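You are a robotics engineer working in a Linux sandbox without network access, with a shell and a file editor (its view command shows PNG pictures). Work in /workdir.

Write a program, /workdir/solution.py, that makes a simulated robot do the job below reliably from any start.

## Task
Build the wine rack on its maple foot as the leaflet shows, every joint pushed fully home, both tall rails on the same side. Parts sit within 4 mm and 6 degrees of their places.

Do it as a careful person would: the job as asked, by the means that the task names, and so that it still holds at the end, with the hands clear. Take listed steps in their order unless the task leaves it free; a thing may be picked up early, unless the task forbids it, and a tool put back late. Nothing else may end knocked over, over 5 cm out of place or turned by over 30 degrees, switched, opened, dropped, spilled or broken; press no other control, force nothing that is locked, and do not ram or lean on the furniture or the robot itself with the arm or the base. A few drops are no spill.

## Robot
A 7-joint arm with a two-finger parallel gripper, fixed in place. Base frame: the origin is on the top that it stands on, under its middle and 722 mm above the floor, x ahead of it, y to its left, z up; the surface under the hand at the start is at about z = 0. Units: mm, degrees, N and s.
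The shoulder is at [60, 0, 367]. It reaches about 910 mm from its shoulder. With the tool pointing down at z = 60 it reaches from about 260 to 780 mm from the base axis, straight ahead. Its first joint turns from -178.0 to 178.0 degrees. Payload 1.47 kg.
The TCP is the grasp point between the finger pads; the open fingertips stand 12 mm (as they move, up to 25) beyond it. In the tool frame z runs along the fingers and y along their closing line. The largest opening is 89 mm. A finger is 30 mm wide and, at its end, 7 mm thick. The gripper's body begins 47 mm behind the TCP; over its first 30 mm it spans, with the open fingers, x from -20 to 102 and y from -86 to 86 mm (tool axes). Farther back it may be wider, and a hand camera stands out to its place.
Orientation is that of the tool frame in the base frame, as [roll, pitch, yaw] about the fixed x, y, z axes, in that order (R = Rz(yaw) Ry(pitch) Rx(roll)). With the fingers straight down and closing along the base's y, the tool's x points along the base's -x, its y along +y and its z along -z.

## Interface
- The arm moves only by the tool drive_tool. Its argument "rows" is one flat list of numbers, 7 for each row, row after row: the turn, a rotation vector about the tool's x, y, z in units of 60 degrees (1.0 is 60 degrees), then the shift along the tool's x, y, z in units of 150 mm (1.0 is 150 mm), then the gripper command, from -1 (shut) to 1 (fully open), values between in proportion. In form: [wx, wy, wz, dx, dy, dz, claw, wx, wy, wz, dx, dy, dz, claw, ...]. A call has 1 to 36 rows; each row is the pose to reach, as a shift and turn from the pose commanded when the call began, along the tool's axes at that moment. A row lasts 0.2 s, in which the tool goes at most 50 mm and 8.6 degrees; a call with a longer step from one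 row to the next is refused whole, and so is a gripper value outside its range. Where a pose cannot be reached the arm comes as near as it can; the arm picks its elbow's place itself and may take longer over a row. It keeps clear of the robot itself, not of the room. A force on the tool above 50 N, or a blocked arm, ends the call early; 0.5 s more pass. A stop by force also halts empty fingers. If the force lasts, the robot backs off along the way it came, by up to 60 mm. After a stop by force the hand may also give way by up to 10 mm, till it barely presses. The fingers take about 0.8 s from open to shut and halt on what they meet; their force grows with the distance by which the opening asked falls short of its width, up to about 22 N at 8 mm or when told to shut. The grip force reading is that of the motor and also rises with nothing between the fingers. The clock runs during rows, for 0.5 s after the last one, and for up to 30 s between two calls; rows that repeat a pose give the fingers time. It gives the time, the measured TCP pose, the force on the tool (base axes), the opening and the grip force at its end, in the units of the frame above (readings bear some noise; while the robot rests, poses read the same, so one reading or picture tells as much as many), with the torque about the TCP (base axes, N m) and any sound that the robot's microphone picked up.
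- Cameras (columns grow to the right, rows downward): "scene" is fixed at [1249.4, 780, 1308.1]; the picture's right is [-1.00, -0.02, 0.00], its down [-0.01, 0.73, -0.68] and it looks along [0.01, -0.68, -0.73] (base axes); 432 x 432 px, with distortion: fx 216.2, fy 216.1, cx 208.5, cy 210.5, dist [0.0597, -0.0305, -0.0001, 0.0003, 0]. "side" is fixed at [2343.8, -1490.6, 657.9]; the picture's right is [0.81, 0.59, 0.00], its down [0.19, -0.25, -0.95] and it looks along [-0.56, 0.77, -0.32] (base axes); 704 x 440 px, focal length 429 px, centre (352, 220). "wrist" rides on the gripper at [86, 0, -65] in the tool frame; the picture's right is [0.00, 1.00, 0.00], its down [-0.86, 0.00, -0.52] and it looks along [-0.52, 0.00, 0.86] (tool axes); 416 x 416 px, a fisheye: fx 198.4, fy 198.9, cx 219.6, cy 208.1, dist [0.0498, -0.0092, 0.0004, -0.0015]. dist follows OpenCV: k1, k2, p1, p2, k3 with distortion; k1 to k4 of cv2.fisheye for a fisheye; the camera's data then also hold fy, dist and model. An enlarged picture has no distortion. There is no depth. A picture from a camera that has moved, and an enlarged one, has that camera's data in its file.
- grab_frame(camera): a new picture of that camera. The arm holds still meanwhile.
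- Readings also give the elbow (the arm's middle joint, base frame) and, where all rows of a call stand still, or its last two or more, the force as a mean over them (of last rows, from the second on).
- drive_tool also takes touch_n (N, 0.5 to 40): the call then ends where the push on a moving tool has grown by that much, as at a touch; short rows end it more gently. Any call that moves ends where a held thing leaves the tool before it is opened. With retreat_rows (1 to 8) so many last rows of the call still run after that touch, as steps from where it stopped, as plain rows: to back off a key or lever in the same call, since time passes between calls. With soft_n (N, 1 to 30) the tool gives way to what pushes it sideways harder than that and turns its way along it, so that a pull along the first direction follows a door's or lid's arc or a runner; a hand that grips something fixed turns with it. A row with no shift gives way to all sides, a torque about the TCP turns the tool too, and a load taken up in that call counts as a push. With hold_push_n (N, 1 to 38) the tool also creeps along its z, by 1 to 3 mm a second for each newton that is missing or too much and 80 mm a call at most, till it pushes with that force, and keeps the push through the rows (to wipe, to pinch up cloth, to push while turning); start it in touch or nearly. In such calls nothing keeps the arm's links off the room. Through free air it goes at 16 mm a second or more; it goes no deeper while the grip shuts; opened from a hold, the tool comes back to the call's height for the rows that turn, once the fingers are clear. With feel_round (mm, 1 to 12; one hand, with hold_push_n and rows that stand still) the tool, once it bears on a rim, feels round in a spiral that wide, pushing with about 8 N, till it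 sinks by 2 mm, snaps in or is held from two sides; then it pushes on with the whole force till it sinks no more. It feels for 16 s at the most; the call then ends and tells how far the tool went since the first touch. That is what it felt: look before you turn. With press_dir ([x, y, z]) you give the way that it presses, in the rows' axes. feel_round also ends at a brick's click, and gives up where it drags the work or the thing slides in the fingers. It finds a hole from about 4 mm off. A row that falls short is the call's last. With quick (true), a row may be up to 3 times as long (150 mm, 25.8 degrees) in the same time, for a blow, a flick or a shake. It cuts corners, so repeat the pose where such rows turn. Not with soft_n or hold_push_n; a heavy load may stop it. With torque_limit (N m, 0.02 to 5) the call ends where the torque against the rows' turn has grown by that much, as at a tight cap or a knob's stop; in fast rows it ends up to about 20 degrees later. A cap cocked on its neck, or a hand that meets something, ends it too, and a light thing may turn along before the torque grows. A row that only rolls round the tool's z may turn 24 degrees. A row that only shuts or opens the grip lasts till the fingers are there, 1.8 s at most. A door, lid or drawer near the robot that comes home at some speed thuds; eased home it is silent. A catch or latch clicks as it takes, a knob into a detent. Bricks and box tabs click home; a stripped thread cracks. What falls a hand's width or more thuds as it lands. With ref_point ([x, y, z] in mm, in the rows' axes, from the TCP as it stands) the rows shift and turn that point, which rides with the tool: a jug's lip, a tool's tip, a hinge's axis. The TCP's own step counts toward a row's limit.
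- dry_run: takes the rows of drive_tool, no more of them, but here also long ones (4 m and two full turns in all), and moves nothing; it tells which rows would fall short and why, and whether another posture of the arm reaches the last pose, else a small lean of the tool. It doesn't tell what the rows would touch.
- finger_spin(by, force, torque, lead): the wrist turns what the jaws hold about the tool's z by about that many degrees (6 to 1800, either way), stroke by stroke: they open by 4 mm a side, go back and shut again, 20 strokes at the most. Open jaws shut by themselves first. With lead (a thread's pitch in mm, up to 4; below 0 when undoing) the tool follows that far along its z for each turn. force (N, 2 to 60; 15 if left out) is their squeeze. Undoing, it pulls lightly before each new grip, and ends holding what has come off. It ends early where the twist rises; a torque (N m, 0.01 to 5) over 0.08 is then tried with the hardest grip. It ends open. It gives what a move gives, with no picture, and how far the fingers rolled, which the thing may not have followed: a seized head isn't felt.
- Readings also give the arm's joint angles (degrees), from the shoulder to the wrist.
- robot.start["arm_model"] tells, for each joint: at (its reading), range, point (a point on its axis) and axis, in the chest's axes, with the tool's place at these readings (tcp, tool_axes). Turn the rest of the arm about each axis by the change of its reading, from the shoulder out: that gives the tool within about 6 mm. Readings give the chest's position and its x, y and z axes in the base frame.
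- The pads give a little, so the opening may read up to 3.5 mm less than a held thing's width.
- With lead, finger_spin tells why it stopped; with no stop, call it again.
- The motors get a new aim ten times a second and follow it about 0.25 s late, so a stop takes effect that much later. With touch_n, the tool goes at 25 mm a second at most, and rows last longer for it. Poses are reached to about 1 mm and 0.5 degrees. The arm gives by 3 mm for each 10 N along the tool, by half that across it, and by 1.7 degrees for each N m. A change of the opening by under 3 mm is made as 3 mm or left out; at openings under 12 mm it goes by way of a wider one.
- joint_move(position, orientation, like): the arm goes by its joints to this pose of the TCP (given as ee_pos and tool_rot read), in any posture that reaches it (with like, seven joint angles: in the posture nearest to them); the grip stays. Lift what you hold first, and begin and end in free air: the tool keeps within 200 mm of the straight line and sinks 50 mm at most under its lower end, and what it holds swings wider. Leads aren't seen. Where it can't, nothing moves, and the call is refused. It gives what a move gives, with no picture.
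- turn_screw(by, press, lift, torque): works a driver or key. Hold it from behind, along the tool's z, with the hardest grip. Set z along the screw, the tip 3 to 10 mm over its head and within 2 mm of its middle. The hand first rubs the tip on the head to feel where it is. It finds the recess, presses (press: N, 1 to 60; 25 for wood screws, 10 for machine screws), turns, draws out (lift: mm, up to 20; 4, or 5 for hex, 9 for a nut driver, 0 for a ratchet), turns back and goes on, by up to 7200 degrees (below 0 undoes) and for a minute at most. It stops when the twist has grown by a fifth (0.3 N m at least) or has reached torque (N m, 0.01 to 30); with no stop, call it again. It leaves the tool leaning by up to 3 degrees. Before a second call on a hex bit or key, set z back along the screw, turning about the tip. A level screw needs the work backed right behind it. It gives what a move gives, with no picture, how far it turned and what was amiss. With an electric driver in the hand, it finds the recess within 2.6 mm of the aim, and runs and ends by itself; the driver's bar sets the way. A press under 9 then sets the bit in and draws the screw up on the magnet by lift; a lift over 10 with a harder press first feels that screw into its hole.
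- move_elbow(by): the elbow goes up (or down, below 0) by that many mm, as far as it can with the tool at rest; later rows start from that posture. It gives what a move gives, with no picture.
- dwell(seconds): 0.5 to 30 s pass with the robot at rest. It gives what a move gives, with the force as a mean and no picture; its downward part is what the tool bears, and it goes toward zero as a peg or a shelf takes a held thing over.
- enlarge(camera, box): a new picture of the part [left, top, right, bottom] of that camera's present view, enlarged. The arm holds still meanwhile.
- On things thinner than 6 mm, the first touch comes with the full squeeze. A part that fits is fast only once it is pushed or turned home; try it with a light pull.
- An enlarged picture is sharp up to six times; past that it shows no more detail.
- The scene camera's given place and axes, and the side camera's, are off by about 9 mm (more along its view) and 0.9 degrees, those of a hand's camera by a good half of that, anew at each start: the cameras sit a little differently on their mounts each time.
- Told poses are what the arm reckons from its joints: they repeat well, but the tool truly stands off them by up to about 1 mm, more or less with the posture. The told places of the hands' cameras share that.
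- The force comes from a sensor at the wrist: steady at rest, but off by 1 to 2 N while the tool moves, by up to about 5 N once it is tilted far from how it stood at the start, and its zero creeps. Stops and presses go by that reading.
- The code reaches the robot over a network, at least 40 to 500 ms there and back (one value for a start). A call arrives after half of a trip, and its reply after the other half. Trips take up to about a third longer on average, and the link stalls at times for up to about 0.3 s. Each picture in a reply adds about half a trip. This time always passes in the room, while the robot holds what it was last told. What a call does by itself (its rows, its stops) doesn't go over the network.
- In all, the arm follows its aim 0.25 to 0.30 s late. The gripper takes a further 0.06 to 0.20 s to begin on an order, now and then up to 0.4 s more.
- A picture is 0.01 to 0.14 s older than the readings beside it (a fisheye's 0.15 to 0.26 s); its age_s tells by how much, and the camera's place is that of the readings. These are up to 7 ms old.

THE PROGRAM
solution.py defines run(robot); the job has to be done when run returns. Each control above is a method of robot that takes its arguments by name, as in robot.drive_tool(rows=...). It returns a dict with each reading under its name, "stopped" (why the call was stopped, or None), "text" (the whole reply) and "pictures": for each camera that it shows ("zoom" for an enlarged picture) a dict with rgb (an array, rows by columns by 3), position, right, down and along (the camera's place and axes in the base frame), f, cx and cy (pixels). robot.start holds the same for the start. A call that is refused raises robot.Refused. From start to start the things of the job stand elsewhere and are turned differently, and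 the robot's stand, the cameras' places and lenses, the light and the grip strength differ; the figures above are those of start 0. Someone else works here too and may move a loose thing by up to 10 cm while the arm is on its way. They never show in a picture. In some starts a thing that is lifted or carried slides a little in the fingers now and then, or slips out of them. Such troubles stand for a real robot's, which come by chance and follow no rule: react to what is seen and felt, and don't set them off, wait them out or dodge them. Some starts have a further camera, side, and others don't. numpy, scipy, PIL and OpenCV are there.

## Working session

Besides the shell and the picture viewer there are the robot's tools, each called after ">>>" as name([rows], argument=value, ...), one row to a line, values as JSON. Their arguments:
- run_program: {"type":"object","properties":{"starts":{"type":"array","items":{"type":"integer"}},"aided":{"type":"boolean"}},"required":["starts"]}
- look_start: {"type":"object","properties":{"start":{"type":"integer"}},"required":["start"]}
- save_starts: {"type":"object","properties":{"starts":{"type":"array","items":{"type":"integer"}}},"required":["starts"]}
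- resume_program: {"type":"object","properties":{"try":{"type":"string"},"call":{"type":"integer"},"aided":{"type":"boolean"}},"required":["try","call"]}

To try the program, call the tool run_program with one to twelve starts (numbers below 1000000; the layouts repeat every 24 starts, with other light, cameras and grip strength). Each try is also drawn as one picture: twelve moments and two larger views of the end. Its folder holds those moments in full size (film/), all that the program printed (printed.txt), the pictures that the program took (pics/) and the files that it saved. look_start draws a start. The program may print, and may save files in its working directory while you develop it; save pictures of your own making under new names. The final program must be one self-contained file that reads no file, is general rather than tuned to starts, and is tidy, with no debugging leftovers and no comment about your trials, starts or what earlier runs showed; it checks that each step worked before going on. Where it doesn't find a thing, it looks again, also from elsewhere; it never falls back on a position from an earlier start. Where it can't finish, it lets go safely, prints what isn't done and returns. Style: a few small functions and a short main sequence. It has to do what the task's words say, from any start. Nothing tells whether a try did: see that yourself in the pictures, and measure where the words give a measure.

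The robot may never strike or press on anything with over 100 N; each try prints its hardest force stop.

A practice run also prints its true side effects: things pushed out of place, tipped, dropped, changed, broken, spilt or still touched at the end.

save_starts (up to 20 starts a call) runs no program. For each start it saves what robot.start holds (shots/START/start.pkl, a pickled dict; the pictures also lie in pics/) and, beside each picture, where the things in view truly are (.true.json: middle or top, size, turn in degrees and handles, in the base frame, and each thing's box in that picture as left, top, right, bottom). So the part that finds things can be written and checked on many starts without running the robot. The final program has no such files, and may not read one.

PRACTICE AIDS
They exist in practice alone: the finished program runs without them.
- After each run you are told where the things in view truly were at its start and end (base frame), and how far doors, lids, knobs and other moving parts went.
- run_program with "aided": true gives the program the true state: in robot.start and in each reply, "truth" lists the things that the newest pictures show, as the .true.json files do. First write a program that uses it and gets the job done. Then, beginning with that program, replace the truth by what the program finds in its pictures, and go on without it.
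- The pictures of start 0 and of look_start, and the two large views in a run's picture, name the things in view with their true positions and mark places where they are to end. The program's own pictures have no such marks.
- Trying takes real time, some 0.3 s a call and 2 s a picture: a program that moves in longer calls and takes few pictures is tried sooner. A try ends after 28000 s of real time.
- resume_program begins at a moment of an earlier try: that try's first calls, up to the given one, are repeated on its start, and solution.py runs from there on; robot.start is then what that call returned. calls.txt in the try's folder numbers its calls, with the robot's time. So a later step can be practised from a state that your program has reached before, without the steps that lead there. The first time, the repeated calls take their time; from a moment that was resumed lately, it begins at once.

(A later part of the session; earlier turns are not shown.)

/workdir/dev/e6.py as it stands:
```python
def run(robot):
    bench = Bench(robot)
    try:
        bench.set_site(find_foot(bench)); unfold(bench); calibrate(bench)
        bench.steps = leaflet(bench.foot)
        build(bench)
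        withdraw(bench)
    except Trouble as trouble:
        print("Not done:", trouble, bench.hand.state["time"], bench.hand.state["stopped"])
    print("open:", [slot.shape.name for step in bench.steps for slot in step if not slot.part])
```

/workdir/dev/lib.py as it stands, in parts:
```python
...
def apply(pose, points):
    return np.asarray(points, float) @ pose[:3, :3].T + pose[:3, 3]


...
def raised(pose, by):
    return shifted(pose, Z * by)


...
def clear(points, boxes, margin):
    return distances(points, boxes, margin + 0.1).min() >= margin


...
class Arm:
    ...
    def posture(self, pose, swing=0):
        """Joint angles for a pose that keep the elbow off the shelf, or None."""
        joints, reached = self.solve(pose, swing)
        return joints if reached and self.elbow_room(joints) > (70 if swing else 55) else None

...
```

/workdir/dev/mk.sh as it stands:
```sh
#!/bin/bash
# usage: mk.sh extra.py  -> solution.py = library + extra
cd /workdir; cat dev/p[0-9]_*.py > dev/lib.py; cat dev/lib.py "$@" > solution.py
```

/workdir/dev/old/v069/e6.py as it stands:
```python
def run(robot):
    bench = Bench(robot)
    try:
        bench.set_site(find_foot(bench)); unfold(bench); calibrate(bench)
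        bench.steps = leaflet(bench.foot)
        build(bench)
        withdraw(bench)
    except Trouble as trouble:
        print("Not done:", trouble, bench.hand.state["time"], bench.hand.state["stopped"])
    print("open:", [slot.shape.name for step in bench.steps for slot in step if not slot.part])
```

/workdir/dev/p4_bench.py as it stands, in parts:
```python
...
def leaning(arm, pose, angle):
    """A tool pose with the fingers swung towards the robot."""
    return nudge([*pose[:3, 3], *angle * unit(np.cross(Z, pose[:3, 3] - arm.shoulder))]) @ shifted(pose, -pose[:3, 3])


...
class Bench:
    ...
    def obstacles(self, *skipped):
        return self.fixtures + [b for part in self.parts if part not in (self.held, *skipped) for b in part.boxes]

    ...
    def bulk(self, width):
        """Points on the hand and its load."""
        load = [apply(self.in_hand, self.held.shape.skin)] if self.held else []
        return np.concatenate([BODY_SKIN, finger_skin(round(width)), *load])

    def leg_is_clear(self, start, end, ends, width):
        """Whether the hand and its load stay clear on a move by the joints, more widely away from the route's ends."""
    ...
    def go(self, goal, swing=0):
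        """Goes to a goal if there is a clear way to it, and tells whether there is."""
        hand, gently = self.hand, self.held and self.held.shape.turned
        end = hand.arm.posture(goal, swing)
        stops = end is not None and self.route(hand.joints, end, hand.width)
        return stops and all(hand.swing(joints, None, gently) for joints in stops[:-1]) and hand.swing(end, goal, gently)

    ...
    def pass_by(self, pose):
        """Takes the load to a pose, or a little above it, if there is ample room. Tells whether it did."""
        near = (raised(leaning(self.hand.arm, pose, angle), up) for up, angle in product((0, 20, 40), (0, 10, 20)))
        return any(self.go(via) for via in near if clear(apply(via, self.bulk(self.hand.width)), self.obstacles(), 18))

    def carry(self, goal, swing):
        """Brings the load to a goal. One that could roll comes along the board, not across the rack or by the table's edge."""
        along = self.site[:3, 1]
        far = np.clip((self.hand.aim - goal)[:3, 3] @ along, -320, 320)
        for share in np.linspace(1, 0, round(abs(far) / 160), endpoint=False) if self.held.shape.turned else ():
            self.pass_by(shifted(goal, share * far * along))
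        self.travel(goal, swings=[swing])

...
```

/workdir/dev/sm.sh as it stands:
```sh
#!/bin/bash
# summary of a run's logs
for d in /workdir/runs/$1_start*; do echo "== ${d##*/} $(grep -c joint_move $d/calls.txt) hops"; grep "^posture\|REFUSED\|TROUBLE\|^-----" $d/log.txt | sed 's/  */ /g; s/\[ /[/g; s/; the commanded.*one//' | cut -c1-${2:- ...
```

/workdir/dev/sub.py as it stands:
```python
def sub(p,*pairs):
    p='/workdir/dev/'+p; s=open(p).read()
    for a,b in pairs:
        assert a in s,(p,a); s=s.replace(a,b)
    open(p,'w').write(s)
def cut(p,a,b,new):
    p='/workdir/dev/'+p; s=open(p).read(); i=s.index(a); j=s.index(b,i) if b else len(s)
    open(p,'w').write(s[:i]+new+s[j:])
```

```bash
cd /workdir/dev; export OMP_NUM_THREADS=1 OPENBLAS_NUM_THREADS=1; python - <<'EOF'
from sub import *
cut('p4_bench.py','        near = (raised(leaning','    def carry','''        hand, vias = self.hand, []
        for up, angle in product((0, 20, 40), (0, 10, 20, 30)):
            via = raised(leaning(hand.arm, pose, angle), up)
            if clear(apply(via, self.bulk(hand.width)), self.obstacles(), 18) and (joints := hand.arm.posture(via)) is not None:
                if self.leg_is_clear(hand.joints, joints, np.array([hand.aim[:3, 3], via[:3, 3]]), hand.width):
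                    return self.go(via)
                vias.append(via)
        return any(map(self.go, vias[:1]))

''')
EOF
./mk.sh dev/e6.py; python -W ignore s4.py 10 2 | grep "post\|finial" | cut -c1-330; python -W ignore s4.py 5 3 | grep "post\|finial" | cut -c1-330
```

```text
   post[480. -22.] p0 r0 x0 z140 o26/26 b55/55 sw 0/0 legs4 from [135. 368. 168.] 96,313,182 50,270,196 74,232,193 93,190,189 102,112,201 93,30,210 102,-52,204 93,-130,190 0.8s
   post[410. -22.] p0 r0 x0 z140 o26/26 b35/55 sw 0/0 legs3 from [ 65. 368. 168.] 61,319,171 50,270,176 72,270,182 93,270,189 100,202,191 93,130,189 1.2s
   post[340. -22.] p-30 r0 x2 z144 o26/26 b55/55 sw 0/0 legs5 from [ -3. 368. 172.] 8,321,184 12,270,197 -40,221,193 -92,188,194 -84,109,194 -92,28,194 -100,-5,200 -112,-35,205 -99,-88,201 -92,-132,194 1.9s
   post[270. -22.] p-30 r0 x2 z144 o26/26 b55/55 sw 0/0 legs3 from [-73. 368. 172.] -61,322,185 -58,270,197 -81,269,193 -92,270,194 -85,201,190 -92,128,194 1.3s
   finial[ 517. -229.] p0 r0 x0 z28 o40/40 b55/55 sw 0/0 noinland legs4 from [172. 161.  54.] 118,206,157 47,255,234 73,209,229 93,161,234 100,90,237 93,16,235 101,-59,229 93,-130,214 1.4s
   finial[ 531. -108.] p0 r0 x0 z28 o40/40 b55/55 sw 0/0 legs3 from [186. 282.  54.] 120,271,71 50,270,83 78,267,144 93,270,214 99,202,216 93,130,214 0.6s
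   finial[486. -75.] p0 r0 x0 z28 o34/40 b55/55 sw 0/0 legs5 from [141. 315.  54.] 97,289,70 50,270,83 35,256,124 7,245,188 3,142,213 -41,36,240 -67,32,227 -93,30,215 -88,-50,212 -93,-130,215 1.5s
   PARK finial[ 552. -322.]L p90 r0 x-16 z15 o49/49 b55/55 sw 0/0 noinland legs2 from [207.  68.  42.] 200,222,75 110,313,96 125,296,76 120,253,68 -> [120. 253.  12.] 2.5s
   finial[ 465. -137.]L p60 r0 x-19 z29 o40/40 b55/55 sw 0/0 legs3 from [132. 259.  57.] 93,261,71 50,266,82 36,250,172 3,245,256 -65,197,218 -103,113,216 1.4s
   post[480. -22.] p0 r0 x0 z140 o26/26 b55/55 sw 0/0 legs4 from [135. 368. 168.] 96,313,182 50,270,196 74,232,193 93,190,189 102,112,201 93,30,210 102,-52,204 93,-130,189 0.8s
   post[410. -22.] p0 r0 x0 z140 o26/26 b35/55 sw 0/0 legs3 from [ 65. 368. 168.] 62,318,181 50,270,196 72,270,192 93,270,189 100,202,191 93,130,189 1.3s
   post[340. -22.] p-30 r0 x2 z144 o26/26 b55/55 sw 0/0 legs5 from [ -3. 368. 172.] 8,321,184 12,270,197 -40,221,193 -92,188,194 -84,109,194 -92,28,194 -100,-5,200 -112,-35,205 -99,-88,201 -92,-132,194 1.9s
   post[270. -22.] p-30 r0 x2 z144 o26/26 b55/55 sw 0/0 legs3 from [-73. 368. 172.] -61,322,185 -58,270,197 -81,269,193 -92,270,194 -85,201,190 -92,128,194 1.4s
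   finial[386. -71.] p0 r0 x0 z28 o28/40 b55/55 sw 0/0 legs5 from [ 41. 319.  54.] 42,295,68 41,270,83 43,269,112 41,270,143 71,231,176 93,190,214 102,112,226 93,30,235 102,-52,230 93,-130,214 1.8s
   finial[ 239. -179.] p-10 r0 x-0 z30 o34/28 b35/55 sw 0/0 noinland legs4 from [-106.  211.   56.] -131,223,73 -148,248,90 -107,252,99 -65,263,110 18,231,158 93,211,217 95,171,217 93,130,217 1.9s
   finial[522. -10.] p0 r0 x0 z28 o40/40 b55/55 sw 0/0 legs5 from [177. 380.  54.] 119,315,71 50,270,83 35,256,124 7,245,188 3,142,213 -41,36,240 -67,32,227 -93,30,215 -88,-50,212 -93,-130,215 1.2s
   finial[281.  22.] p-20 r0 x-1 z31 o28/30 b35/55 sw 0/-28 noinland legs4 from [-64. 413.  45.] -47,484,126 -94,410,218 -82,342,219 -94,270,218 -92,241,198 -54,182,264 -72,155,239 -94,130,218 6.7s
   post[284. 395.] p0 r0 x0 z140 o26/26 b55/55 sw 0/0 legs4 from [135. 368. 168.] 96,315,183 50,270,196 74,232,192 93,190,190 101,112,200 93,30,209 101,-48,203 93,-130,189 0.3s
   post[235. 345.] p0 r0 x0 z140 o26/26 b55/35 sw 0/0 legs3 from [ 65. 368. 168.] 62,317,181 50,270,196 72,270,192 93,270,189 99,201,190 93,130,190 0.2s
   post[185. 296.] p-15 r0 x-1 z143 o26/26 b35/55 sw 0/0 legs4 from [ -6. 368. 171.] -1,320,171 -3,270,179 -3,150,208 -54,35,239 -73,32,215 -93,30,193 -86,-48,189 -93,-130,193 1.2s
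   post[136. 246.] p-45 r0 x7 z143 o26/26 b55/55 sw 0/0 legs3 from [-69. 371. 171.] -56,321,181 -51,270,191 -79,266,189 -87,270,193 -79,200,193 -87,127,193 1.4s
   finial[505. 226.] p0 r0 x0 z28 o40/40 b55/55 sw 0/0 noinland legs2 from [172.  93.  54.] 140,89,159 93,93,234 108,-14,226 93,-130,215 0.7s
   finial[457. 255.] p-20 r0 x-1 z31 o40/40 b55/55 sw 0/0 noinland legs2 from [158. 147.  57.] 135,117,194 79,98,282 87,114,251 92,130,218 0.6s
   finial[419. 337.] p-20 r0 x-1 z31 o40/30 b55/55 sw 0/0 legs5 from [189. 232.  57.] 122,231,71 50,231,84 35,240,173 2,249,258 -44,213,245 -94,190,238 -82,114,228 -94,30,218 -87,-48,214 -94,-130,218 1.1s
   finial[313. 430.] p45 r0 x-1 z31 o40/30 b55/55 sw 0/0 legs4 from [180. 373.  57.] 122,315,70 50,270,77 163,103,285 9,226,404 -25,251,303 -92,270,218 -87,196,217 -92,130,218 3.8s
   post[355. 324.] p0 r0 x0 z140 o26/26 b55/55 sw 0/0 legs4 from [135. 368. 168.] 96,314,182 50,270,196 74,232,192 93,190,189 101,112,200 93,30,210 102,-51,204 93,-130,190 1.7s
   post[305. 274.] p0 r0 x0 z140 o26/26 b35/55 sw 0/0 legs3 from [ 65. 368. 168.] 62,318,169 50,270,176 72,270,180 93,270,190 99,202,190 93,130,189 2.4s
   post[256. 225.] p-15 r0 x-1 z143 o26/26 b35/55 sw 0/0 legs4 from [ -5. 368. 171.] 0,320,184 -3,270,199 -47,222,193 -93,190,193 -84,113,189 -93,30,193 -87,-50,194 -93,-130,193 2.2s
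   post[206. 175.] p-45 r0 x7 z143 o26/26 b55/55 sw 0/0 legs3 from [-69. 366. 171.] -56,321,182 -49,270,191 -70,270,195 -88,270,193 -80,199,194 -88,125,193 1.9s
   finial[474. 184.] p-20 r0 x-1 z31 o40/40 b55/55 sw 0/0 noinland legs3 from [120. 185.  57.] 115,184,153 92,188,218 101,110,229 92,29,238 103,-53,232 92,-130,218 0.6s
   finial[376. 369.] p0 r0 x0 z28 o40/40 b55/55 sw 0/0 legs3 from [182. 385.  54.] 123,318,71 50,270,83 79,268,144 93,270,214 99,202,215 93,130,214 0.0s
   finial[269.  53.] p-20 r0 x-1 z31 o40/30 b55/55 sw 0/0 noinland legs4 from [-118.  237.   57.] -70,249,139 -34,291,220 -60,238,218 -94,190,218 -85,113,214 -94,30,218 -87,-50,219 -94,-130,218 1.5s
   finial[259. 155.] p-10 r0 x-0 z30 o34/28 b55/55 sw 0/-42 legs4 from [-52. 316.  56.] -48,294,70 -47,270,84 63,219,229 77,209,430 22,191,244 -29,139,263 -58,134,238 -93,130,217 10.1s
```

>>> run_program(starts=[2422,2423,2400,2402,2405,2407,2408,2410,2417,2421])

```text
start 2422: the program ran to its end; ended at 1443 s after 811 calls; force stops 0; side effects: none; picture: runs/070_start2422/film.png
truly, at the start (base frame, mm): tall notched rail middle [375.0, -585.0, 45.0], turned 180.0 degrees; low scalloped rail middle [375.0, -641.0, 35.0], turned 180.0 degrees; notched maple runner middle [375.0, -200.0, 25.0], turned 90.0 degrees; tall notched rail middle [375.0, -697.0, 45.0], turned 180.0 degrees; low scalloped rail middle [375.0, -753.0, 35.0], turned 180.0 degrees; notched maple runner middle [375.0, -143.0, 25.0], turned 90.0 degrees; turned walnut post middle [480.0, -22.0, 89.0], turned 90.0 degrees; red finial middle [216.0, -102.0, 27.0], turned 173.0 degrees; turned walnut post middle [410.0, -22.0, 89.0], turned 90.0 degrees; red finial middle [126.0, -198.0,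 12.0], turned 105.0 degrees; turned walnut post middle [340.0, -22.0, 89.0], turned 90.0 degrees; red finial middle [506.0, -245.0, 27.0], turned 87.0 degrees; turned walnut post middle [270.0, -22.0, 89.0], turned 90.0 degrees; red finial middle [421.0, -82.0, 27.0], turned -22.0 degrees; maple rack foot middle [345.0, -390.0, 25.0], turned 90.0 degrees; wine rack parts board middle [375.0, -390.0, 15.0], turned 90.0 degrees
truly, at the end (base frame, mm): tall notched rail middle [405.0, -389.0, 45.0], turned 90.0 degrees; low scalloped rail middle [285.0, -388.0, 35.0], turned 90.0 degrees; notched maple runner middle [346.0, -519.0, 146.0], turned 90.0 degrees; tall notched rail middle [406.0, -389.0, 166.0], turned -90.0 degrees; low scalloped rail middle [286.0, -389.0, 156.0], turned -90.0 degrees; notched maple runner middle [346.0, -259.0, 146.0], turned 90.0 degrees; turned walnut post middle [439.0, -519.0, 97.0], turned 31.0 degrees; red finial middle [253.0, -518.0, 174.0], turned 167.0 degrees; turned walnut post middle [439.0, -259.0, 97.0], turned 59.0 degrees; red finial middle [126.0, -198.0, 12.0], turned 105.0 degrees; turned walnut post middle [253.0, -518.0, 97.0], turned 13.0 degrees; red finial middle [439.0, -519.0, 174.0], turned 115.0 degrees; turned walnut post middle [253.0, -258.0, 97.0], turned 31.0 degrees; red finial middle [439.0, -259.0, 174.0], turned -29.0 degrees; maple rack foot middle [346.0, -389.0, 25.0], turned 90.0 degrees; wine rack parts board middle [375.0, -390.0, 15.0], turned 90.0 degrees
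Trying again: no finial is to be had
Trying again: no finial is to be had
Trying again: no finial is to be had
Trying again: no finial is to be had
Trying again: no finial is to be had
Trying again: no finial is to be had
Trying again: no finial is to be had
Trying again: no finial is to be had
Trying again: no finial is to be had
Trying again: no finial is to be had
Trying again: no finial is to be had
Trying again: no finial is to be had
open: ['finial']

start 2423: the program ran to its end; ended at 815 s after 510 calls; force stops 0; side effects: none; picture: runs/070_start2423/film.png
truly, at the start (base frame, mm): tall notched rail middle [375.0, -535.0, 45.0], turned 180.0 degrees; low scalloped rail middle [375.0, -591.0, 35.0], turned 180.0 degrees; notched maple runner middle [375.0, -150.0, 25.0], turned 90.0 degrees; tall notched rail middle [375.0, -647.0, 45.0], turned 180.0 degrees; low scalloped rail middle [375.0, -703.0, 35.0], turned 180.0 degrees; notched maple runner middle [375.0, -93.0, 25.0], turned 90.0 degrees; turned walnut post middle [480.0, 28.0, 89.0], turned 90.0 degrees; red finial middle [507.0, -227.0, 27.0], turned -144.0 degrees; turned walnut post middle [410.0, 28.0, 89.0], turned 90.0 degrees; red finial middle [189.0, -173.0, 12.0], turned 81.0 degrees; turned walnut post middle [340.0, 28.0, 89.0], turned 90.0 degrees; red finial middle [456.0, -51.0, 27.0], turned -172.0 degrees; turned walnut post middle [270.0, 28.0, 89.0], turned 90.0 degrees; red finial middle [499.0, -23.0, 27.0], turned 48.0 degrees; wine rack leaflet middle [57.0, -389.0, 133.0], turned 86.0 degrees; maple rack foot middle [345.0, -340.0, 25.0], turned 90.0 degrees
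truly, at the end (base frame, mm): tall notched rail middle [405.0, -339.0, 45.0], turned 90.0 degrees; low scalloped rail middle [285.0, -339.0, 35.0], turned 90.0 degrees; notched maple runner middle [345.0, -469.0, 146.0], turned 90.0 degrees; tall notched rail middle [405.0, -339.0, 166.0], turned 90.0 degrees; low scalloped rail middle [285.0, -339.0, 156.0], turned -90.0 degrees; notched maple runner middle [345.0, -209.0, 146.0], turned 90.0 degrees; turned walnut post middle [438.0, -469.0, 97.0], turned 45.0 degrees; red finial middle [438.0, -208.0, 174.0], turned -142.0 degrees; turned walnut post middle [438.0, -209.0, 97.0], turned 60.0 degrees; red finial middle [438.0, -469.0, 174.0], turned 80.0 degrees; turned walnut post middle [252.0, -469.0, 97.0], turned 15.0 degrees; red finial middle [252.0, -469.0, 174.0], turned 179.0 degrees; turned walnut post middle [252.0, -209.0, 97.0], turned 31.0 degrees; red finial middle [252.0, -209.0, 174.0], turned -58.0 degrees; maple rack foot middle [345.0, -339.0, 25.0], turned 90.0 degrees; wine rack parts board middle [375.0, -340.0, 15.0], turned 90.0 degrees
open: []

start 2400: the program ran to its end; ended at 957 s after 544 calls; force stops 0; side effects: none; picture: runs/070_start2400/film.png
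truly, at the start (base frame, mm): tall notched rail middle [375.0, -585.0, 45.0], turned 180.0 degrees; low scalloped rail middle [375.0, -641.0, 35.0], turned 180.0 degrees; notched maple runner middle [346.0, -203.0, 25.0], turned -91.0 degrees; tall notched rail middle [375.0, -697.0, 45.0], turned 180.0 degrees; low scalloped rail middle [375.0, -753.0, 35.0], turned 180.0 degrees; notched maple runner middle [375.0, -143.0, 25.0], turned 90.0 degrees; turned walnut post middle [480.0, -22.0, 89.0], turned 90.0 degrees; red finial middle [249.0, -63.0, 27.0], turned 15.0 degrees; turned walnut post middle [410.0, -22.0, 89.0], turned 90.0 degrees; red finial middle [526.0, -158.0, 27.0], turned -174.0 degrees; turned walnut post middle [340.0, -22.0, 89.0], turned 90.0 degrees; red finial middle [455.0, -85.0, 27.0], turned 143.0 degrees; turned walnut post middle [270.0, -22.0, 89.0], turned 90.0 degrees; red finial middle [156.0, -116.0, 12.0], turned 25.0 degrees; wine rack leaflet middle [38.0, -415.0, 133.0], turned 107.0 degrees; maple rack foot middle [345.0, -390.0, 25.0], turned 90.0 degrees
truly, at the end (base frame, mm): tall notched rail middle [405.0, -389.0, 45.0], turned 90.0 degrees; low scalloped rail middle [285.0, -389.0, 35.0], turned 90.0 degrees; notched maple runner middle [346.0, -520.0, 146.0], turned -90.0 degrees; tall notched rail middle [405.0, -389.0, 166.0], turned -90.0 degrees; low scalloped rail middle [285.0, -390.0, 156.0], turned -90.0 degrees; notched maple runner middle [345.0, -259.0, 146.0], turned 90.0 degrees; turned walnut post middle [439.0, -519.0, 97.0], turned 31.0 degrees; red finial middle [253.0, -519.0, 174.0], turned -45.0 degrees; turned walnut post middle [438.0, -259.0, 97.0], turned 60.0 degrees; red finial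 middle [439.0, -519.0, 174.0], turned -174.0 degrees; turned walnut post middle [253.0, -520.0, 97.0], turned 15.0 degrees; turned walnut post middle [252.0, -260.0, 97.0], turned 36.0 degrees; red finial middle [252.0, -260.0, 174.0], turned 111.0 degrees; maple rack foot middle [345.0, -389.0, 25.0], turned 90.0 degrees; wine rack parts board middle [375.0, -390.0, 15.0], turned 90.0 degrees; wine rack leaflet middle [38.0, -415.0, 133.0], turned 107.0 degrees
Trying again: the arm was stopped on its way: the held thing left the tool; the commanded pose is now the measured one
open: []

start 2402: the program ran to its end; ended at 988 s after 567 calls; force stops 0; side effects: none; picture: runs/070_start2402/film.png
truly, at the start (base frame, mm): tall notched rail middle [375.0, -585.0, 45.0], turned 180.0 degrees; low scalloped rail middle [375.0, -641.0, 35.0], turned 180.0 degrees; notched maple runner middle [375.0, -200.0, 25.0], turned 90.0 degrees; tall notched rail middle [375.0, -697.0, 45.0], turned 180.0 degrees; low scalloped rail middle [375.0, -753.0, 35.0], turned 180.0 degrees; notched maple runner middle [375.0, -143.0, 25.0], turned 90.0 degrees; turned walnut post middle [480.0, -22.0, 89.0], turned 90.0 degrees; red finial middle [522.0, -10.0, 27.0], turned -174.0 degrees; turned walnut post middle [410.0, -22.0, 89.0], turned 90.0 degrees; red finial middle [239.0, -179.0, 27.0], turned 2.0 degrees; turned walnut post middle [340.0, -22.0, 89.0], turned 90.0 degrees; red finial middle [386.0, -71.0, 27.0], turned 140.0 degrees; turned walnut post middle [270.0, -22.0, 89.0], turned 90.0 degrees; red finial middle [281.0, 22.0, 15.0], turned -147.0 degrees
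truly, at the end (base frame, mm): tall notched rail middle [406.0, -389.0, 45.0], turned 90.0 degrees; low scalloped rail middle [286.0, -389.0, 35.0], turned 90.0 degrees; notched maple runner middle [346.0, -519.0, 146.0], turned 90.0 degrees; tall notched rail middle [406.0, -389.0, 166.0], turned -90.0 degrees; low scalloped rail middle [286.0, -389.0, 156.0], turned -90.0 degrees; notched maple runner middle [346.0, -259.0, 146.0], turned 90.0 degrees; turned walnut post middle [439.0, -519.0, 97.0], turned 40.0 degrees; red finial middle [253.0, -519.0, 174.0], turned -176.0 degrees; turned walnut post middle [439.0, -259.0, 97.0], turned 60.0 degrees; turned walnut post middle [253.0, -519.0, 97.0], turned 15.0 degrees; red finial middle [439.0, -519.0, 174.0], turned 143.0 degrees; turned walnut post middle [253.0, -259.0, 97.0], turned 32.0 degrees; red finial middle [253.0, -259.0, 174.0], turned 108.0 degrees; maple rack foot middle [346.0, -389.0, 25.0], turned 90.0 degrees; wine rack parts board middle [375.0, -390.0, 15.0], turned 90.0 degrees
Trying again: a finial has turned in the fingers
open: []

start 2405: the program ran to its end; ended at 735 s after 540 calls; force stops 0; side effects: none; picture: runs/070_start2405/film.png
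truly, at the start (base frame, mm): tall notched rail middle [608.0, -78.0, 45.0], turned -135.0 degrees; low scalloped rail middle [648.0, -117.0, 35.0], turned -135.0 degrees; notched maple runner middle [336.0, 195.0, 25.0], turned 135.0 degrees; tall notched rail middle [687.0, -157.0, 45.0], turned -135.0 degrees; low scalloped rail middle [727.0, -196.0, 35.0], turned -135.0 degrees; notched maple runner middle [295.0, 235.0, 25.0], turned 135.0 degrees; turned walnut post middle [284.0, 395.0, 89.0], turned 135.0 degrees; red finial middle [505.0, 226.0, 27.0], turned 180.0 degrees; turned walnut post middle [235.0, 345.0, 89.0], turned 135.0 degrees; red finial middle [312.0, 430.0, 27.0], turned -68.0 degrees; turned walnut post middle [185.0, 296.0, 89.0], turned 135.0 degrees; red finial middle [457.0, 255.0, 27.0], turned -15.0 degrees; turned walnut post middle [136.0, 246.0, 89.0], turned 135.0 degrees; red finial middle [419.0, 337.0, 27.0], turned 86.0 degrees; wine rack parts board middle [470.0, 60.0, 15.0], turned 135.0 degrees; maple rack foot middle [449.0, 39.0, 25.0], turned 135.0 degrees
truly, at the end (base frame, mm): tall notched rail middle [492.0, 82.0, 45.0], turned 135.0 degrees; low scalloped rail middle [407.0, -3.0, 35.0], turned -45.0 degrees; notched maple runner middle [542.0, -52.0, 146.0], turned 135.0 degrees; tall notched rail middle [492.0, 82.0, 166.0], turned -45.0 degrees; low scalloped rail middle [407.0, -3.0, 156.0], turned -45.0 degrees; notched maple runner middle [358.0, 132.0, 146.0], turned 135.0 degrees; turned walnut post middle [607.0, 14.0, 97.0], turned 76.0 degrees; red finial middle [607.0, 14.0, 174.0], turned -177.0 degrees; turned walnut post middle [423.0, 198.0, 97.0], turned 105.0 degrees; red finial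 middle [292.0, 66.0, 174.0], turned -179.0 degrees; turned walnut post middle [476.0, -118.0, 97.0], turned 60.0 degrees; red finial middle [423.0, 198.0, 174.0], turned 6.0 degrees; turned walnut post middle [292.0, 66.0, 97.0], turned 76.0 degrees; red finial middle [476.0, -118.0, 174.0], turned -126.0 degrees; maple rack foot middle [449.0, 40.0, 25.0], turned 135.0 degrees; wine rack parts board middle [470.0, 60.0, 15.0], turned 135.0 degrees
Trying again: a finial is not where it was
open: []

start 2407: the program ran to its end; ended at 914 s after 524 calls; force stops 0; side effects: none; picture: runs/070_start2407/film.png
truly, at the start (base frame, mm): tall notched rail middle [679.0, -148.0, 45.0], turned -135.0 degrees; low scalloped rail middle [718.0, -188.0, 35.0], turned -135.0 degrees; notched maple runner middle [406.0, 124.0, 25.0], turned 135.0 degrees; tall notched rail middle [758.0, -228.0, 45.0], turned -135.0 degrees; low scalloped rail middle [798.0, -267.0, 35.0], turned -135.0 degrees; notched maple runner middle [366.0, 164.0, 25.0], turned 135.0 degrees; turned walnut post middle [355.0, 324.0, 89.0], turned 135.0 degrees; red finial middle [541.0, 154.0, 27.0], turned -122.0 degrees; turned walnut post middle [305.0, 274.0, 89.0], turned 135.0 degrees; red finial middle [305.0, -20.0, 15.0], turned 134.0 degrees; turned walnut post middle [256.0, 225.0, 89.0], turned 135.0 degrees; red finial middle [385.0, 292.0, 27.0], turned -176.0 degrees; turned walnut post middle [206.0, 175.0, 89.0], turned 135.0 degrees; red finial middle [255.0, 58.0, 27.0], turned -164.0 degrees; maple rack foot middle [520.0, -32.0, 25.0], turned 135.0 degrees; wine rack parts board middle [541.0, -11.0, 15.0], turned 135.0 degrees
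truly, at the end (base frame, mm): tall notched rail middle [561.0, 12.0, 45.0], turned 135.0 degrees; low scalloped rail middle [476.0, -73.0, 35.0], turned 135.0 degrees; notched maple runner middle [610.0, -122.0, 146.0], turned 135.0 degrees; tall notched rail middle [561.0, 12.0, 166.0], turned -45.0 degrees; low scalloped rail middle [476.0, -73.0, 156.0], turned -45.0 degrees; notched maple runner middle [427.0, 61.0, 146.0], turned 135.0 degrees; turned walnut post middle [676.0, -57.0, 97.0], turned 90.0 degrees; red finial middle [676.0, -57.0, 174.0], turned -109.0 degrees; turned walnut post middle [492.0, 127.0, 97.0], turned 105.0 degrees; red finial middle [492.0, 127.0, 174.0], turned -179.0 degrees; turned walnut post middle [545.0, -188.0, 97.0], turned 76.0 degrees; red finial middle [544.0, -189.0, 174.0], turned -116.0 degrees; turned walnut post middle [361.0, -4.0, 97.0], turned 90.0 degrees; red finial middle [361.0, -4.0, 174.0], turned -163.0 degrees; maple rack foot middle [518.0, -31.0, 25.0], turned 135.0 degrees; wine rack parts board middle [541.0, -10.0, 15.0], turned 135.0 degrees
open: []

start 2408: the program ran to its end; ended at 735 s after 515 calls; force stops 0; side effects: none; picture: runs/070_start2408/film.png
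truly, at the start (base frame, mm): tall notched rail middle [375.0, -585.0, 45.0], turned 180.0 degrees; low scalloped rail middle [372.0, -670.0, 35.0], turned 0.0 degrees; notched maple runner middle [375.0, -200.0, 25.0], turned 90.0 degrees; tall notched rail middle [375.0, -697.0, 45.0], turned 180.0 degrees; low scalloped rail middle [375.0, -753.0, 35.0], turned 180.0 degrees; notched maple runner middle [446.0, -95.0, 25.0], turned -85.0 degrees; turned walnut post middle [480.0, -22.0, 89.0], turned 90.0 degrees; red finial middle [261.0, -97.0, 27.0], turned 147.0 degrees; turned walnut post middle [410.0, -22.0, 89.0], turned 90.0 degrees; red finial middle [515.0, -259.0, 27.0], turned -152.0 degrees; turned walnut post middle [340.0, -22.0, 89.0], turned 90.0 degrees; red finial middle [379.0, 43.0, 12.0], turned -28.0 degrees; turned walnut post middle [270.0, -22.0, 89.0], turned 90.0 degrees; red finial middle [203.0, -99.0, 15.0], turned 104.0 degrees; wine rack leaflet middle [17.0, -475.0, 133.0], turned 90.0 degrees; maple rack foot middle [345.0, -390.0, 25.0], turned 90.0 degrees
truly, at the end (base frame, mm): tall notched rail middle [405.0, -390.0, 45.0], turned 90.0 degrees; low scalloped rail middle [285.0, -390.0, 35.0], turned -90.0 degrees; notched maple runner middle [346.0, -520.0, 146.0], turned 90.0 degrees; tall notched rail middle [406.0, -390.0, 166.0], turned 90.0 degrees; low scalloped rail middle [285.0, -390.0, 156.0], turned -90.0 degrees; notched maple runner middle [345.0, -260.0, 146.0], turned -90.0 degrees; turned walnut post middle [438.0, -520.0, 97.0], turned 31.0 degrees; red finial middle [253.0, -520.0, 174.0], turned 148.0 degrees; turned walnut post middle [438.0, -260.0, 97.0], turned 60.0 degrees; red finial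 middle [438.0, -260.0, 174.0], turned -134.0 degrees; turned walnut post middle [253.0, -520.0, 97.0], turned 15.0 degrees; red finial middle [439.0, -520.0, 174.0], turned 151.0 degrees; turned walnut post middle [253.0, -260.0, 97.0], turned 31.0 degrees; red finial middle [253.0, -260.0, 174.0], turned 78.0 degrees; maple rack foot middle [345.0, -390.0, 25.0], turned 90.0 degrees; wine rack parts board middle [375.0, -390.0, 15.0], turned 90.0 degrees
open: []

start 2410: the program ran to its end; ended at 1687 s after 1025 calls; force stops 0; side effects: none; picture: runs/070_start2410/film.png
truly, at the start (base frame, mm): tall notched rail middle [375.0, -585.0, 45.0], turned 180.0 degrees; low scalloped rail middle [375.0, -641.0, 35.0], turned 180.0 degrees; notched maple runner middle [301.0, -203.0, 25.0], turned 96.0 degrees; tall notched rail middle [375.0, -697.0, 45.0], turned 180.0 degrees; low scalloped rail middle [375.0, -753.0, 35.0], turned 180.0 degrees; notched maple runner middle [375.0, -143.0, 25.0], turned 90.0 degrees; turned walnut post middle [480.0, -22.0, 89.0], turned 90.0 degrees; red finial middle [531.0, -108.0, 27.0], turned -36.0 degrees; turned walnut post middle [410.0, -22.0, 89.0], turned 90.0 degrees; red finial middle [517.0, -229.0, 27.0], turned -102.0 degrees; turned walnut post middle [340.0, -22.0, 89.0], turned 90.0 degrees; red finial middle [552.0, -322.0, 12.0], turned -75.0 degrees; turned walnut post middle [270.0, -22.0, 89.0], turned 90.0 degrees; red finial middle [486.0, -75.0, 27.0], turned 100.0 degrees; wine rack parts board middle [375.0, -390.0, 15.0], turned 90.0 degrees; maple rack foot middle [345.0, -390.0, 25.0], turned 90.0 degrees
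truly, at the end (base frame, mm): tall notched rail middle [406.0, -389.0, 45.0], turned 90.0 degrees; low scalloped rail middle [285.0, -390.0, 35.0], turned 90.0 degrees; notched maple runner middle [333.0, -263.0, 132.0], turned 93.0 degrees; tall notched rail middle [395.0, -388.0, 171.0], turned -87.0 degrees; low scalloped rail middle [285.0, -390.0, 159.0], turned -89.0 degrees; notched maple runner middle [346.0, -519.0, 146.0], turned 90.0 degrees; turned walnut post middle [439.0, -519.0, 97.0], turned 31.0 degrees; red finial middle [316.0, -138.0, 27.0], turned -48.0 degrees; turned walnut post middle [430.0, -258.0, 98.0], turned 59.0 degrees; red finial middle [402.0, -160.0, 24.0], turned 35.0 degrees; turned walnut post middle [253.0, -520.0, 97.0], turned 20.0 degrees; red finial middle [439.0, -518.0, 174.0], turned 61.0 degrees; turned walnut post middle [319.0, -260.0, 62.0], turned 111.0 degrees; red finial middle [466.0, -95.0, 27.0], turned 100.0 degrees; maple rack foot middle [345.0, -389.0, 25.0], turned 90.0 degrees; wine rack parts board middle [375.0, -390.0, 15.0], turned 90.0 degrees
Trying again: the rack is not where it was
Trying again: the rack is not where it was
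Trying again: the rack is not where it was
Trying again: the rack is not where it was
Trying again: the rack is not where it was
Trying again: the rack is not where it was
Trying again: the rack is not where it was
Trying again: the arm was stopped on its way: stopped in row 2: the held thing left the tool; the commanded pose is now the measured one
Trying again: the rack is not where it was
Trying again: the rack is not where it was
Trying again: the rack is not where it was
open: ['finial', 'finial', 'finial']

start 2417: the program ran to its end; ended at 711 s after 496 calls; force stops 0; side effects: none; picture: runs/070_start2417/film.png
truly, at the start (base frame, mm): tall notched rail middle [375.0, -585.0, 45.0], turned 180.0 degrees; low scalloped rail middle [375.0, -641.0, 35.0], turned 180.0 degrees; notched maple runner middle [375.0, -200.0, 25.0], turned 90.0 degrees; tall notched rail middle [375.0, -697.0, 45.0], turned 180.0 degrees; low scalloped rail middle [375.0, -753.0, 35.0], turned 180.0 degrees; notched maple runner middle [375.0, -143.0, 25.0], turned 90.0 degrees; turned walnut post middle [480.0, -22.0, 89.0], turned 90.0 degrees; red finial middle [513.0, -205.0, 27.0], turned 108.0 degrees; turned walnut post middle [410.0, -22.0, 89.0], turned 90.0 degrees; red finial middle [502.0, -405.0, 27.0], turned 131.0 degrees; turned walnut post middle [340.0, -22.0, 89.0], turned 90.0 degrees; red finial middle [427.0, 34.0, 12.0], turned 169.0 degrees; turned walnut post middle [270.0, -22.0, 89.0], turned 90.0 degrees; red finial middle [237.0, -115.0, 27.0], turned 72.0 degrees; wine rack leaflet middle [16.0, -405.0, 133.0], turned 79.0 degrees; maple rack foot middle [345.0, -390.0, 25.0], turned 90.0 degrees
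truly, at the end (base frame, mm): tall notched rail middle [406.0, -389.0, 45.0], turned 90.0 degrees; low scalloped rail middle [285.0, -389.0, 35.0], turned 90.0 degrees; notched maple runner middle [346.0, -519.0, 146.0], turned 90.0 degrees; tall notched rail middle [406.0, -389.0, 166.0], turned -90.0 degrees; low scalloped rail middle [286.0, -389.0, 156.0], turned -90.0 degrees; notched maple runner middle [346.0, -259.0, 146.0], turned 90.0 degrees; turned walnut post middle [439.0, -519.0, 97.0], turned 41.0 degrees; red finial middle [253.0, -520.0, 174.0], turned 131.0 degrees; turned walnut post middle [438.0, -259.0, 97.0], turned 60.0 degrees; red finial middle [439.0, -259.0, 174.0], turned 149.0 degrees; turned walnut post middle [253.0, -519.0, 97.0], turned 15.0 degrees; red finial middle [439.0, -519.0, 174.0], turned 29.0 degrees; turned walnut post middle [253.0, -259.0, 97.0], turned 31.0 degrees; red finial middle [253.0, -259.0, 174.0], turned 77.0 degrees; maple rack foot middle [345.0, -389.0, 25.0], turned 90.0 degrees; wine rack parts board middle [375.0, -390.0, 15.0], turned 90.0 degrees
open: []

start 2421: the program ran to its end; ended at 739 s after 515 calls; force stops 0; side effects: none; picture: runs/070_start2421/film.png
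truly, at the start (base frame, mm): tall notched rail middle [375.0, -585.0, 45.0], turned 180.0 degrees; low scalloped rail middle [375.0, -641.0, 35.0], turned 180.0 degrees; notched maple runner middle [375.0, -200.0, 25.0], turned 90.0 degrees; tall notched rail middle [375.0, -697.0, 45.0], turned 180.0 degrees; low scalloped rail middle [375.0, -753.0, 35.0], turned 180.0 degrees; notched maple runner middle [375.0, -143.0, 25.0], turned 90.0 degrees; turned walnut post middle [480.0, -22.0, 89.0], turned 90.0 degrees; red finial middle [221.0, -161.0, 27.0], turned 0.0 degrees; turned walnut post middle [410.0, -22.0, 89.0], turned 90.0 degrees; red finial middle [525.0, -161.0, 27.0], turned -150.0 degrees; turned walnut post middle [340.0, -22.0, 89.0], turned 90.0 degrees; red finial middle [160.0, -110.0, 12.0], turned 165.0 degrees; turned walnut post middle [270.0, -22.0, 89.0], turned 90.0 degrees; red finial middle [344.0, -97.0, 27.0], turned -164.0 degrees; wine rack leaflet middle [48.0, -410.0, 133.0], turned 94.0 degrees; maple rack foot middle [345.0, -390.0, 25.0], turned 90.0 degrees
truly, at the end (base frame, mm): tall notched rail middle [405.0, -390.0, 45.0], turned 90.0 degrees; low scalloped rail middle [284.0, -390.0, 35.0], turned 90.0 degrees; notched maple runner middle [345.0, -520.0, 146.0], turned 90.0 degrees; tall notched rail middle [404.0, -390.0, 166.0], turned -90.0 degrees; low scalloped rail middle [285.0, -390.0, 156.0], turned -90.0 degrees; notched maple runner middle [345.0, -260.0, 146.0], turned 90.0 degrees; turned walnut post middle [438.0, -520.0, 97.0], turned 31.0 degrees; red finial middle [252.0, -520.0, 174.0], turned -26.0 degrees; turned walnut post middle [437.0, -260.0, 97.0], turned 60.0 degrees; red finial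 middle [438.0, -520.0, 174.0], turned -143.0 degrees; turned walnut post middle [252.0, -520.0, 97.0], turned 15.0 degrees; red finial middle [251.0, -260.0, 174.0], turned 167.0 degrees; turned walnut post middle [251.0, -260.0, 97.0], turned 31.0 degrees; red finial middle [437.0, -260.0, 174.0], turned -164.0 degrees; maple rack foot middle [344.0, -390.0, 25.0], turned 90.0 degrees; wine rack parts board middle [375.0, -390.0, 15.0], turned 90.0 degrees
open: []
```

```bash
cd /workdir/dev; ./sm.sh 070 170 | awk '!s[substr($0,1,8) substr($0,length($0)-20)]++ || /^==/' | head -70; grep -v "^gentle\|^lifted\|^swarm\|^  fit\|^seen\|^sighting" ../runs/070_start2410/log.txt | sed 's/  */ /g; s/\[ /[/g' | cut -c1-170 | sed -n 20,110p
```

```text
== 070_start2400 170 hops
posture [-141.2 -26.36 53.69 138.2 25.31 61.76 89.35] [-137.6 -24.1 50.7 138.2 22.6 60.8 91.5] 69.61 56.16
posture [-141.2 -26.36 53.69 129.2 25.31 70.76 89.35] [-137.1 -24. 50.7 129.4 22.7 69.7 91.7] 69.61 55.55
----- finial [-190. 274. 0.] False [-19.72 -1.5 -16.61 -39.07 56.99 -22.57] 49 55 0 49 55 0 794.2
TROUBLE 829.0 [-52. 254. 97.] the arm was stopped on its way: the held thing left the tool
== 070_start2402 159 hops
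TROUBLE 801.1 [-92. -128. 215.] a finial has turned in the fingers
== 070_start2405 171 hops
TROUBLE 625.0 [152. 345. 70.] a finial is not where it was
== 070_start2407 139 hops
----- finial [-144. 160. 2.] True [-3.31 5.73 -31.15 -10.47 -18.13 -59.37] 34 35 0 28 55 0 220.8
posture [41.41 10.85 -21.08 139.18 10.09 79.81 -3.9 ] [64.8 14.6 -44.5 138.7 14.7 81.3 -8.8] 108.96 120.98
== 070_start2408 145 hops
posture [-137.47 -26.33 50.79 131.33 24.67 69.74 75.09] [-133.5 -24.4 47.7 131.5 22.4 68.8 77. ] 67.33 55.01
----- tall rail [31. -306. 33.] True [-44.81 0. -73.33 -0. 32. 0. ] 22 55 0 28 55 0 142.9
posture [11.97 11.66 -31.53 168.92 11.61 29.12 -32.55] [31.2 15.9 -46.2 168.1 25.1 31.5 -42.1] 135.11 153.04
== 070_start2410 343 hops
TROUBLE 673.1 [94. 133. 214.] the rack is not where it was
posture [-29.36 12.25 -0.17 117.34 -11.86 61.73 142.11] [9.5 15.9 -41.6 117.7 -0.3 60.6 133.3] 119.98 135.25
== 070_start2417 136 hops
== 070_start2421 152 hops
----- finial [-186. 280. -0.] False [-19.72 2.19 -14.93 82.27 46.29 47.46] 49 55 0 49 55 0 644.5
== 070_start2422 307 hops
TROUBLE 832.7 [-76. -136. 229.] no finial is to be had
== 070_start2423 139 hops
----- finial [-155. 167. -0.] False [-19.15 -0.24 -15.68 131.31 18.19 92.51] 43 35 0 49 55 0 205.8
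posture [-48.89 73.16 -1.6 41.5 -32.99 84.17 56.97] [-40.9 73.4 -21.7 44.6 -14.1 79.7 51.5] 343.83 330.2
posture [-35.47 80.53 -2. 31.3 -70.87 96.35 94.05] [-31.8 79.6 -15.3 34.1 -58.4 92.2 93.7] 410.08 393.07
pushed -0.32 [-0.5 0.4 1. ]
verify [0.03 -0.02 -0.21 -0.05 0.08 0.14] 0.96 [0.9649122807017544, 0.8092485549132948, 0.6727272727272727]
===== post [135. 368. 78.] True [0. 0. -139.5 0. -0. -0. ] 26 55 0 26 55 0 202.4
inspect post [-0.03 -0.34 0.01 -0.04 0. 0. ] 0.92
gripped 10.0 28.0 [-0.4 -0.1 -0.2]
in hand [-0.12 -0.19 0.72 -0.02 -0.03 0. ] 0.9 [0.12 -0.24 0.46 -0.05 -0.3 0. ] 0.92 10.0
support foot [0.12 0.54 -0.44 0.04 -0.03 0.21] 0.99
down 0.6 [1.05 -0.23 -0.6 -0.02 0.13 -0. ] [-1.4 1. 7.4] 10.0 None
pushed 0.6 [-1.9 1. 13. ]
verify [0.11 0.15 0.52 0.05 0.02 0. ] 0.92 [0.9235294117647059, 0.9411764705882353, 0.611764705882353]
===== post [65. 368. 77.] True [0. 0. -139.5 -0. 0. -0. ] 26 35 0 26 55 0 245.1
inspect post [-0.32 -0.72 0.48 -0.03 -0.06 -0. ] 0.93
gripped 10.0 27.6 [0.1 0. 0. ]
in hand [0.25 0.2 0.3 -0.02 -0.02 0. ] 0.91 [0.31 0.21 0.27 -0.01 -0.07 0. ] 0.9 10.0
support foot [-0.32 -0.16 0.24 -0.09 0.01 -0.05] 0.99
down 16.48 [-0.6 0.38 -16.48 -0.02 0.12 0. ] [0. 0.1 0.8] 10.0 stopped in row 1: 
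in hand [-0.64 -0.28 -0.44 -0.08 0.02 -0. ] 0.7 [-4.01 -0. 0.08 -0.03 1.81 0. ] 0.93 10.0
support foot [-0.08 0.2 -0.02 -0.05 0.03 0.01] 0.99
down 0.89 [0.78 0.01 -0.87 -0.05 0.01 -0. ] [0.1 -0.1 0.1] 10.0 stopped in row 1: 
pushed 0.49 [0.6 -0.1 0.3]
verify [0.14 0.16 0.32 0.07 -0. 0. ] 0.93 [0.9345238095238095, 0.9401197604790419, 0.6153846153846154]
===== post [-5. 368. 77.] True [2.19 0. -143.72 -0. -30. 0. ] 26 55 0 26 55 0 294.0
inspect post [1.13 -0.45 0.69 -0.06 -0.02 -0. ] 0.9
gripped 10.0 27.8 [0.1 0.1 0. ]
in hand [-0.93 0.64 0.55 0.01 0.01 -0. ] 0.94 [-1.1 0.63 0.43 0. -0.03 -0. ] 0.94 9.6
support foot [1.36 -0.46 -0.02 0.08 -0. 0.06] 0.97
down 0.23 [0.5 -0.45 -0.55 -0.24 -0.11 0.08] [-0.8 0. 0.8] 9.6 stopped in row 1: 
pushed 0.43 [-0.2 -0.3 0.5]
verify [-0.36 0.57 0.22 0.13 -0.02 0. ] 0.93 [0.930635838150289, 0.6878612716763006, 0.6308724832214765]
===== post [-76. 368. 78.] True [2.19 0. -143.72 -0. -30. 0. ] 26 55 0 26 55 0 335.6
inspect post [1.34 -0.48 0.02 -0.02 -0. -0. ] 0.93
gripped 10.0 28.1 [0.2 -0.1 -0.1]
in hand [-0.33 0.34 0.3 0.12 -0. -0. ] 0.89 [-0.44 0.33 0.1 0.12 -0.18 -0. ] 0.89 10.0
support foot [-0.19 0.36 -0.05 -0. 0.01 -0.09] 0.99
down 0.82 [-0.16 0.04 -0.86 -0.02 0.4 -0.1 ] [-0.3 -0.4 0.5] 10.0 stopped in row 1: 
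pushed 0.62 [-0.2 -0.6 0. ]
verify [-0.28 0.09 0.63 0.13 -0. 0. ] 0.92 [0.9248554913294798, 0.7341040462427746, 0.6333333333333333]
===== runner [30. 247. 13.] True [0. 0. -28.5 0. 0. -0. ] 40 55 0 40 55 0 376.8
inspect runner [-0.47 0.03 0.38 -0.01 0.15 -0.07] 0.94
gripped 24.0 27.8 [0.3 -0.1 1.4]
in hand [0.64 -0.37 1.09 0. -0.08 -0.01] 0.95 [0.68 -0.37 1.11 0. -0.17 -0.01] 0.96 24.0
support foot [-0.7 -0.18 0.03 0.01 -0. 0.13] 0.97
down -0.07 [1.03 1.24 0.07 -0.2 -0.12 0.24] [-1.2 1.5 6. ] 24.0 None
pushed -0.17 [-1.7 2.6 13.8]
verify [-0.02 0.29 -0.12 -0.02 0.14 -0.15] 0.95 [0.9540229885057471, 0.8135593220338984, 0.5051546391752577]
===== runner [-44. 187. 13.] True [-0.56 -0. -31.55 0. -15. 0. ] 30 55 0 40 55 0 425.4
inspect runner [-0.52 0.47 0.43 0.04 0.12 -0.09] 0.93
gripped 24.0 28.0 [0.3 -0.3 0.3]
in hand [0.61 0.13 0.35 0. -0.11 0.03] 0.92 [0.84 0.2 0.8 0. -0.3 0.02] 0.89 24.0
support foot [0.69 1.1 0.15 -0.02 0. -0.1 ] 0.97
down -0.01 [0.21 0.68 -0.05 0.1 0.01 -0.01] [-0.6 0.7 0.6] 24.0 stopped in row 2: 
pushed -0.11 [-0.3 0.4 0.4]
verify [-0.29 -0.23 -0.18 0.05 0.06 0.03] 0.9 [0.9044943820224719, 0.5737704918032787, 0.5284974093264249]
===== tall rail [30. -307. 33.] True [0.56 -1.8 -58. 23.36 9.3 177.44] 28 55 0 28 55 0 468.0
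inspect tall rail [-0.87 -0.12 0.39 0.06 -0.12 -0.01] 0.89
gripped 12.0 27.6 [-0.6 4.2 1.5]
in hand [0.34 0.25 -2.68 -0.03 0.01 -0.09] 0.83 [-0.28 0.19 -4.36 -0.01 0.52 -0.11] 0.87 12.0
support runner [-1.04 -1.11 -0.14 0. 0. -0.15] 0.91
support runner [-0.47 -0.06 -0.65 0.02 0.02 -0.02] 0.97
entered [-0.64 0.08 -0.14 0.03 0.09 -0.15] [0.1 0.1 -2. ] None
down 1.6 [0.47 -0.82 -1.78 -0.05 0.09 -0.05] [-0.8 0.8 0.1] 12.0 stopped in row 1: 
pushed 1.6 [-0.6 0.1 0.2]
verify [-0.19 -0.23 -0.22 0.04 -0.22 0.06] 0.96 [0.9559748427672956, 0.7861635220125787, 0.5664739884393064]
===== low rail [30. -363. 22.] True [-44.81 -5.03 -54.54 -16.07 31.78 -4.61] 32 55 0 32 55 0 521.9
inspect low rail [0.38 0.13 0.01 -0.05 -0.2 -0.21] 0.82
gripped 13.2 27.4 [-2.4 12.9 4.1]
in hand [-0.81 -0.08 1.26 0.04 -0.06 0.19] 0.89 [2.39 -0.25 -5.66 0.04 -2.32 0.25] 0.9 12.0
support runner [0.72 -0.25 0.26 -0. -0.01 0.01] 0.94
support runner [0.98 -1.28 0.37 -0. -0.01 0.02] 0.99
entered [0.74 0.88 -2.11 -0.25 -0.63 -0.32] [0.2 1.3 3.6] None
down 6.68 [3.04 0.58 -5.98 -0.16 -0.24 -0.15] [-0.1 1. 0.8] 12.0 stopped in row 1: 
in hand [-0.77 0.08 -0.8 -0. 0.01 0.26] 0.82 [-4.56 0.04 -1.21 -0.01 5.44 0.06] 0.93 12.0
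support runner [-0.81 -0.36 0.01 -0. -0.01 0.05] 0.61
support runner [-1.21 -0.75 -0.1 0. 0. -0.11] 0.14
entered [0.65 -0.83 0.53 0.03 0.32 0.12] [0.3 0.5 -0.3] None
down -1.42 [-1.71 -0.72 0.48 0.15 -0.18 -0.04] [-1.2 1. 7.5] 12.0 None
pushed -3.72 [-2.9 1.8 13.8]
verify [-0.12 0.85 -0.23 -0.19 -0.22 0.31] 0.86 [0.8562091503267973, 0.9079754601226994, 0.7988165680473372]
===== finial [207. 68. -1.] False [-19.22 -0. -28.74 -0. 60. -0. ] 40 55 0 34 55 0 591.9
inspect finial [0.2 0.23 -0.76 0.63 -0.09 -0. ] 0.95
gripped 23.2 27.3 [-0.3 0.1 -0.1]
in hand [-1.05 -0.38 -0.11 -0.02 0. 0. ] 0.96 [2.31 -0.37 -1.14 -0. -12.42 -0. ] 0.97 23.2
support runner [0.27 2.24 -0.23 -0.01 -0.01 0.23] 0.81
down -1.74 [-1.5 -0.76 0.88 0.07 0.2 0.11] [0.3 0.4 4.1] 23.2 None
pushed -2.84 [-1.1 1.2 9.9]
verify [0.48 0.02 -0.73 -0.04 -0.07 0. ] 0.92 [0.9206349206349206, 0.5714285714285714, 0.49206349206349204]
===== finial [173. 161. 16.] True [0. 0. -27.5 0. -0. 15. ] 40 55 0 40 55 0 644.8
inspect finial [-1.57 -0.24 -0.89 -0.03 0.14 0. ] 0.95
gripped 24.0 28.3 [0. 0.2 0.1]
in hand [-0.42 0.08 -0.03 -0. 0. -0. ] 0.95 [-1.41 -0.01 -0.47 -0.01 1.93 -0. ] 0.97 24.0
support runner [-0.69 0.37 0.08 -0. -0.01 0.22] 0.48
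```

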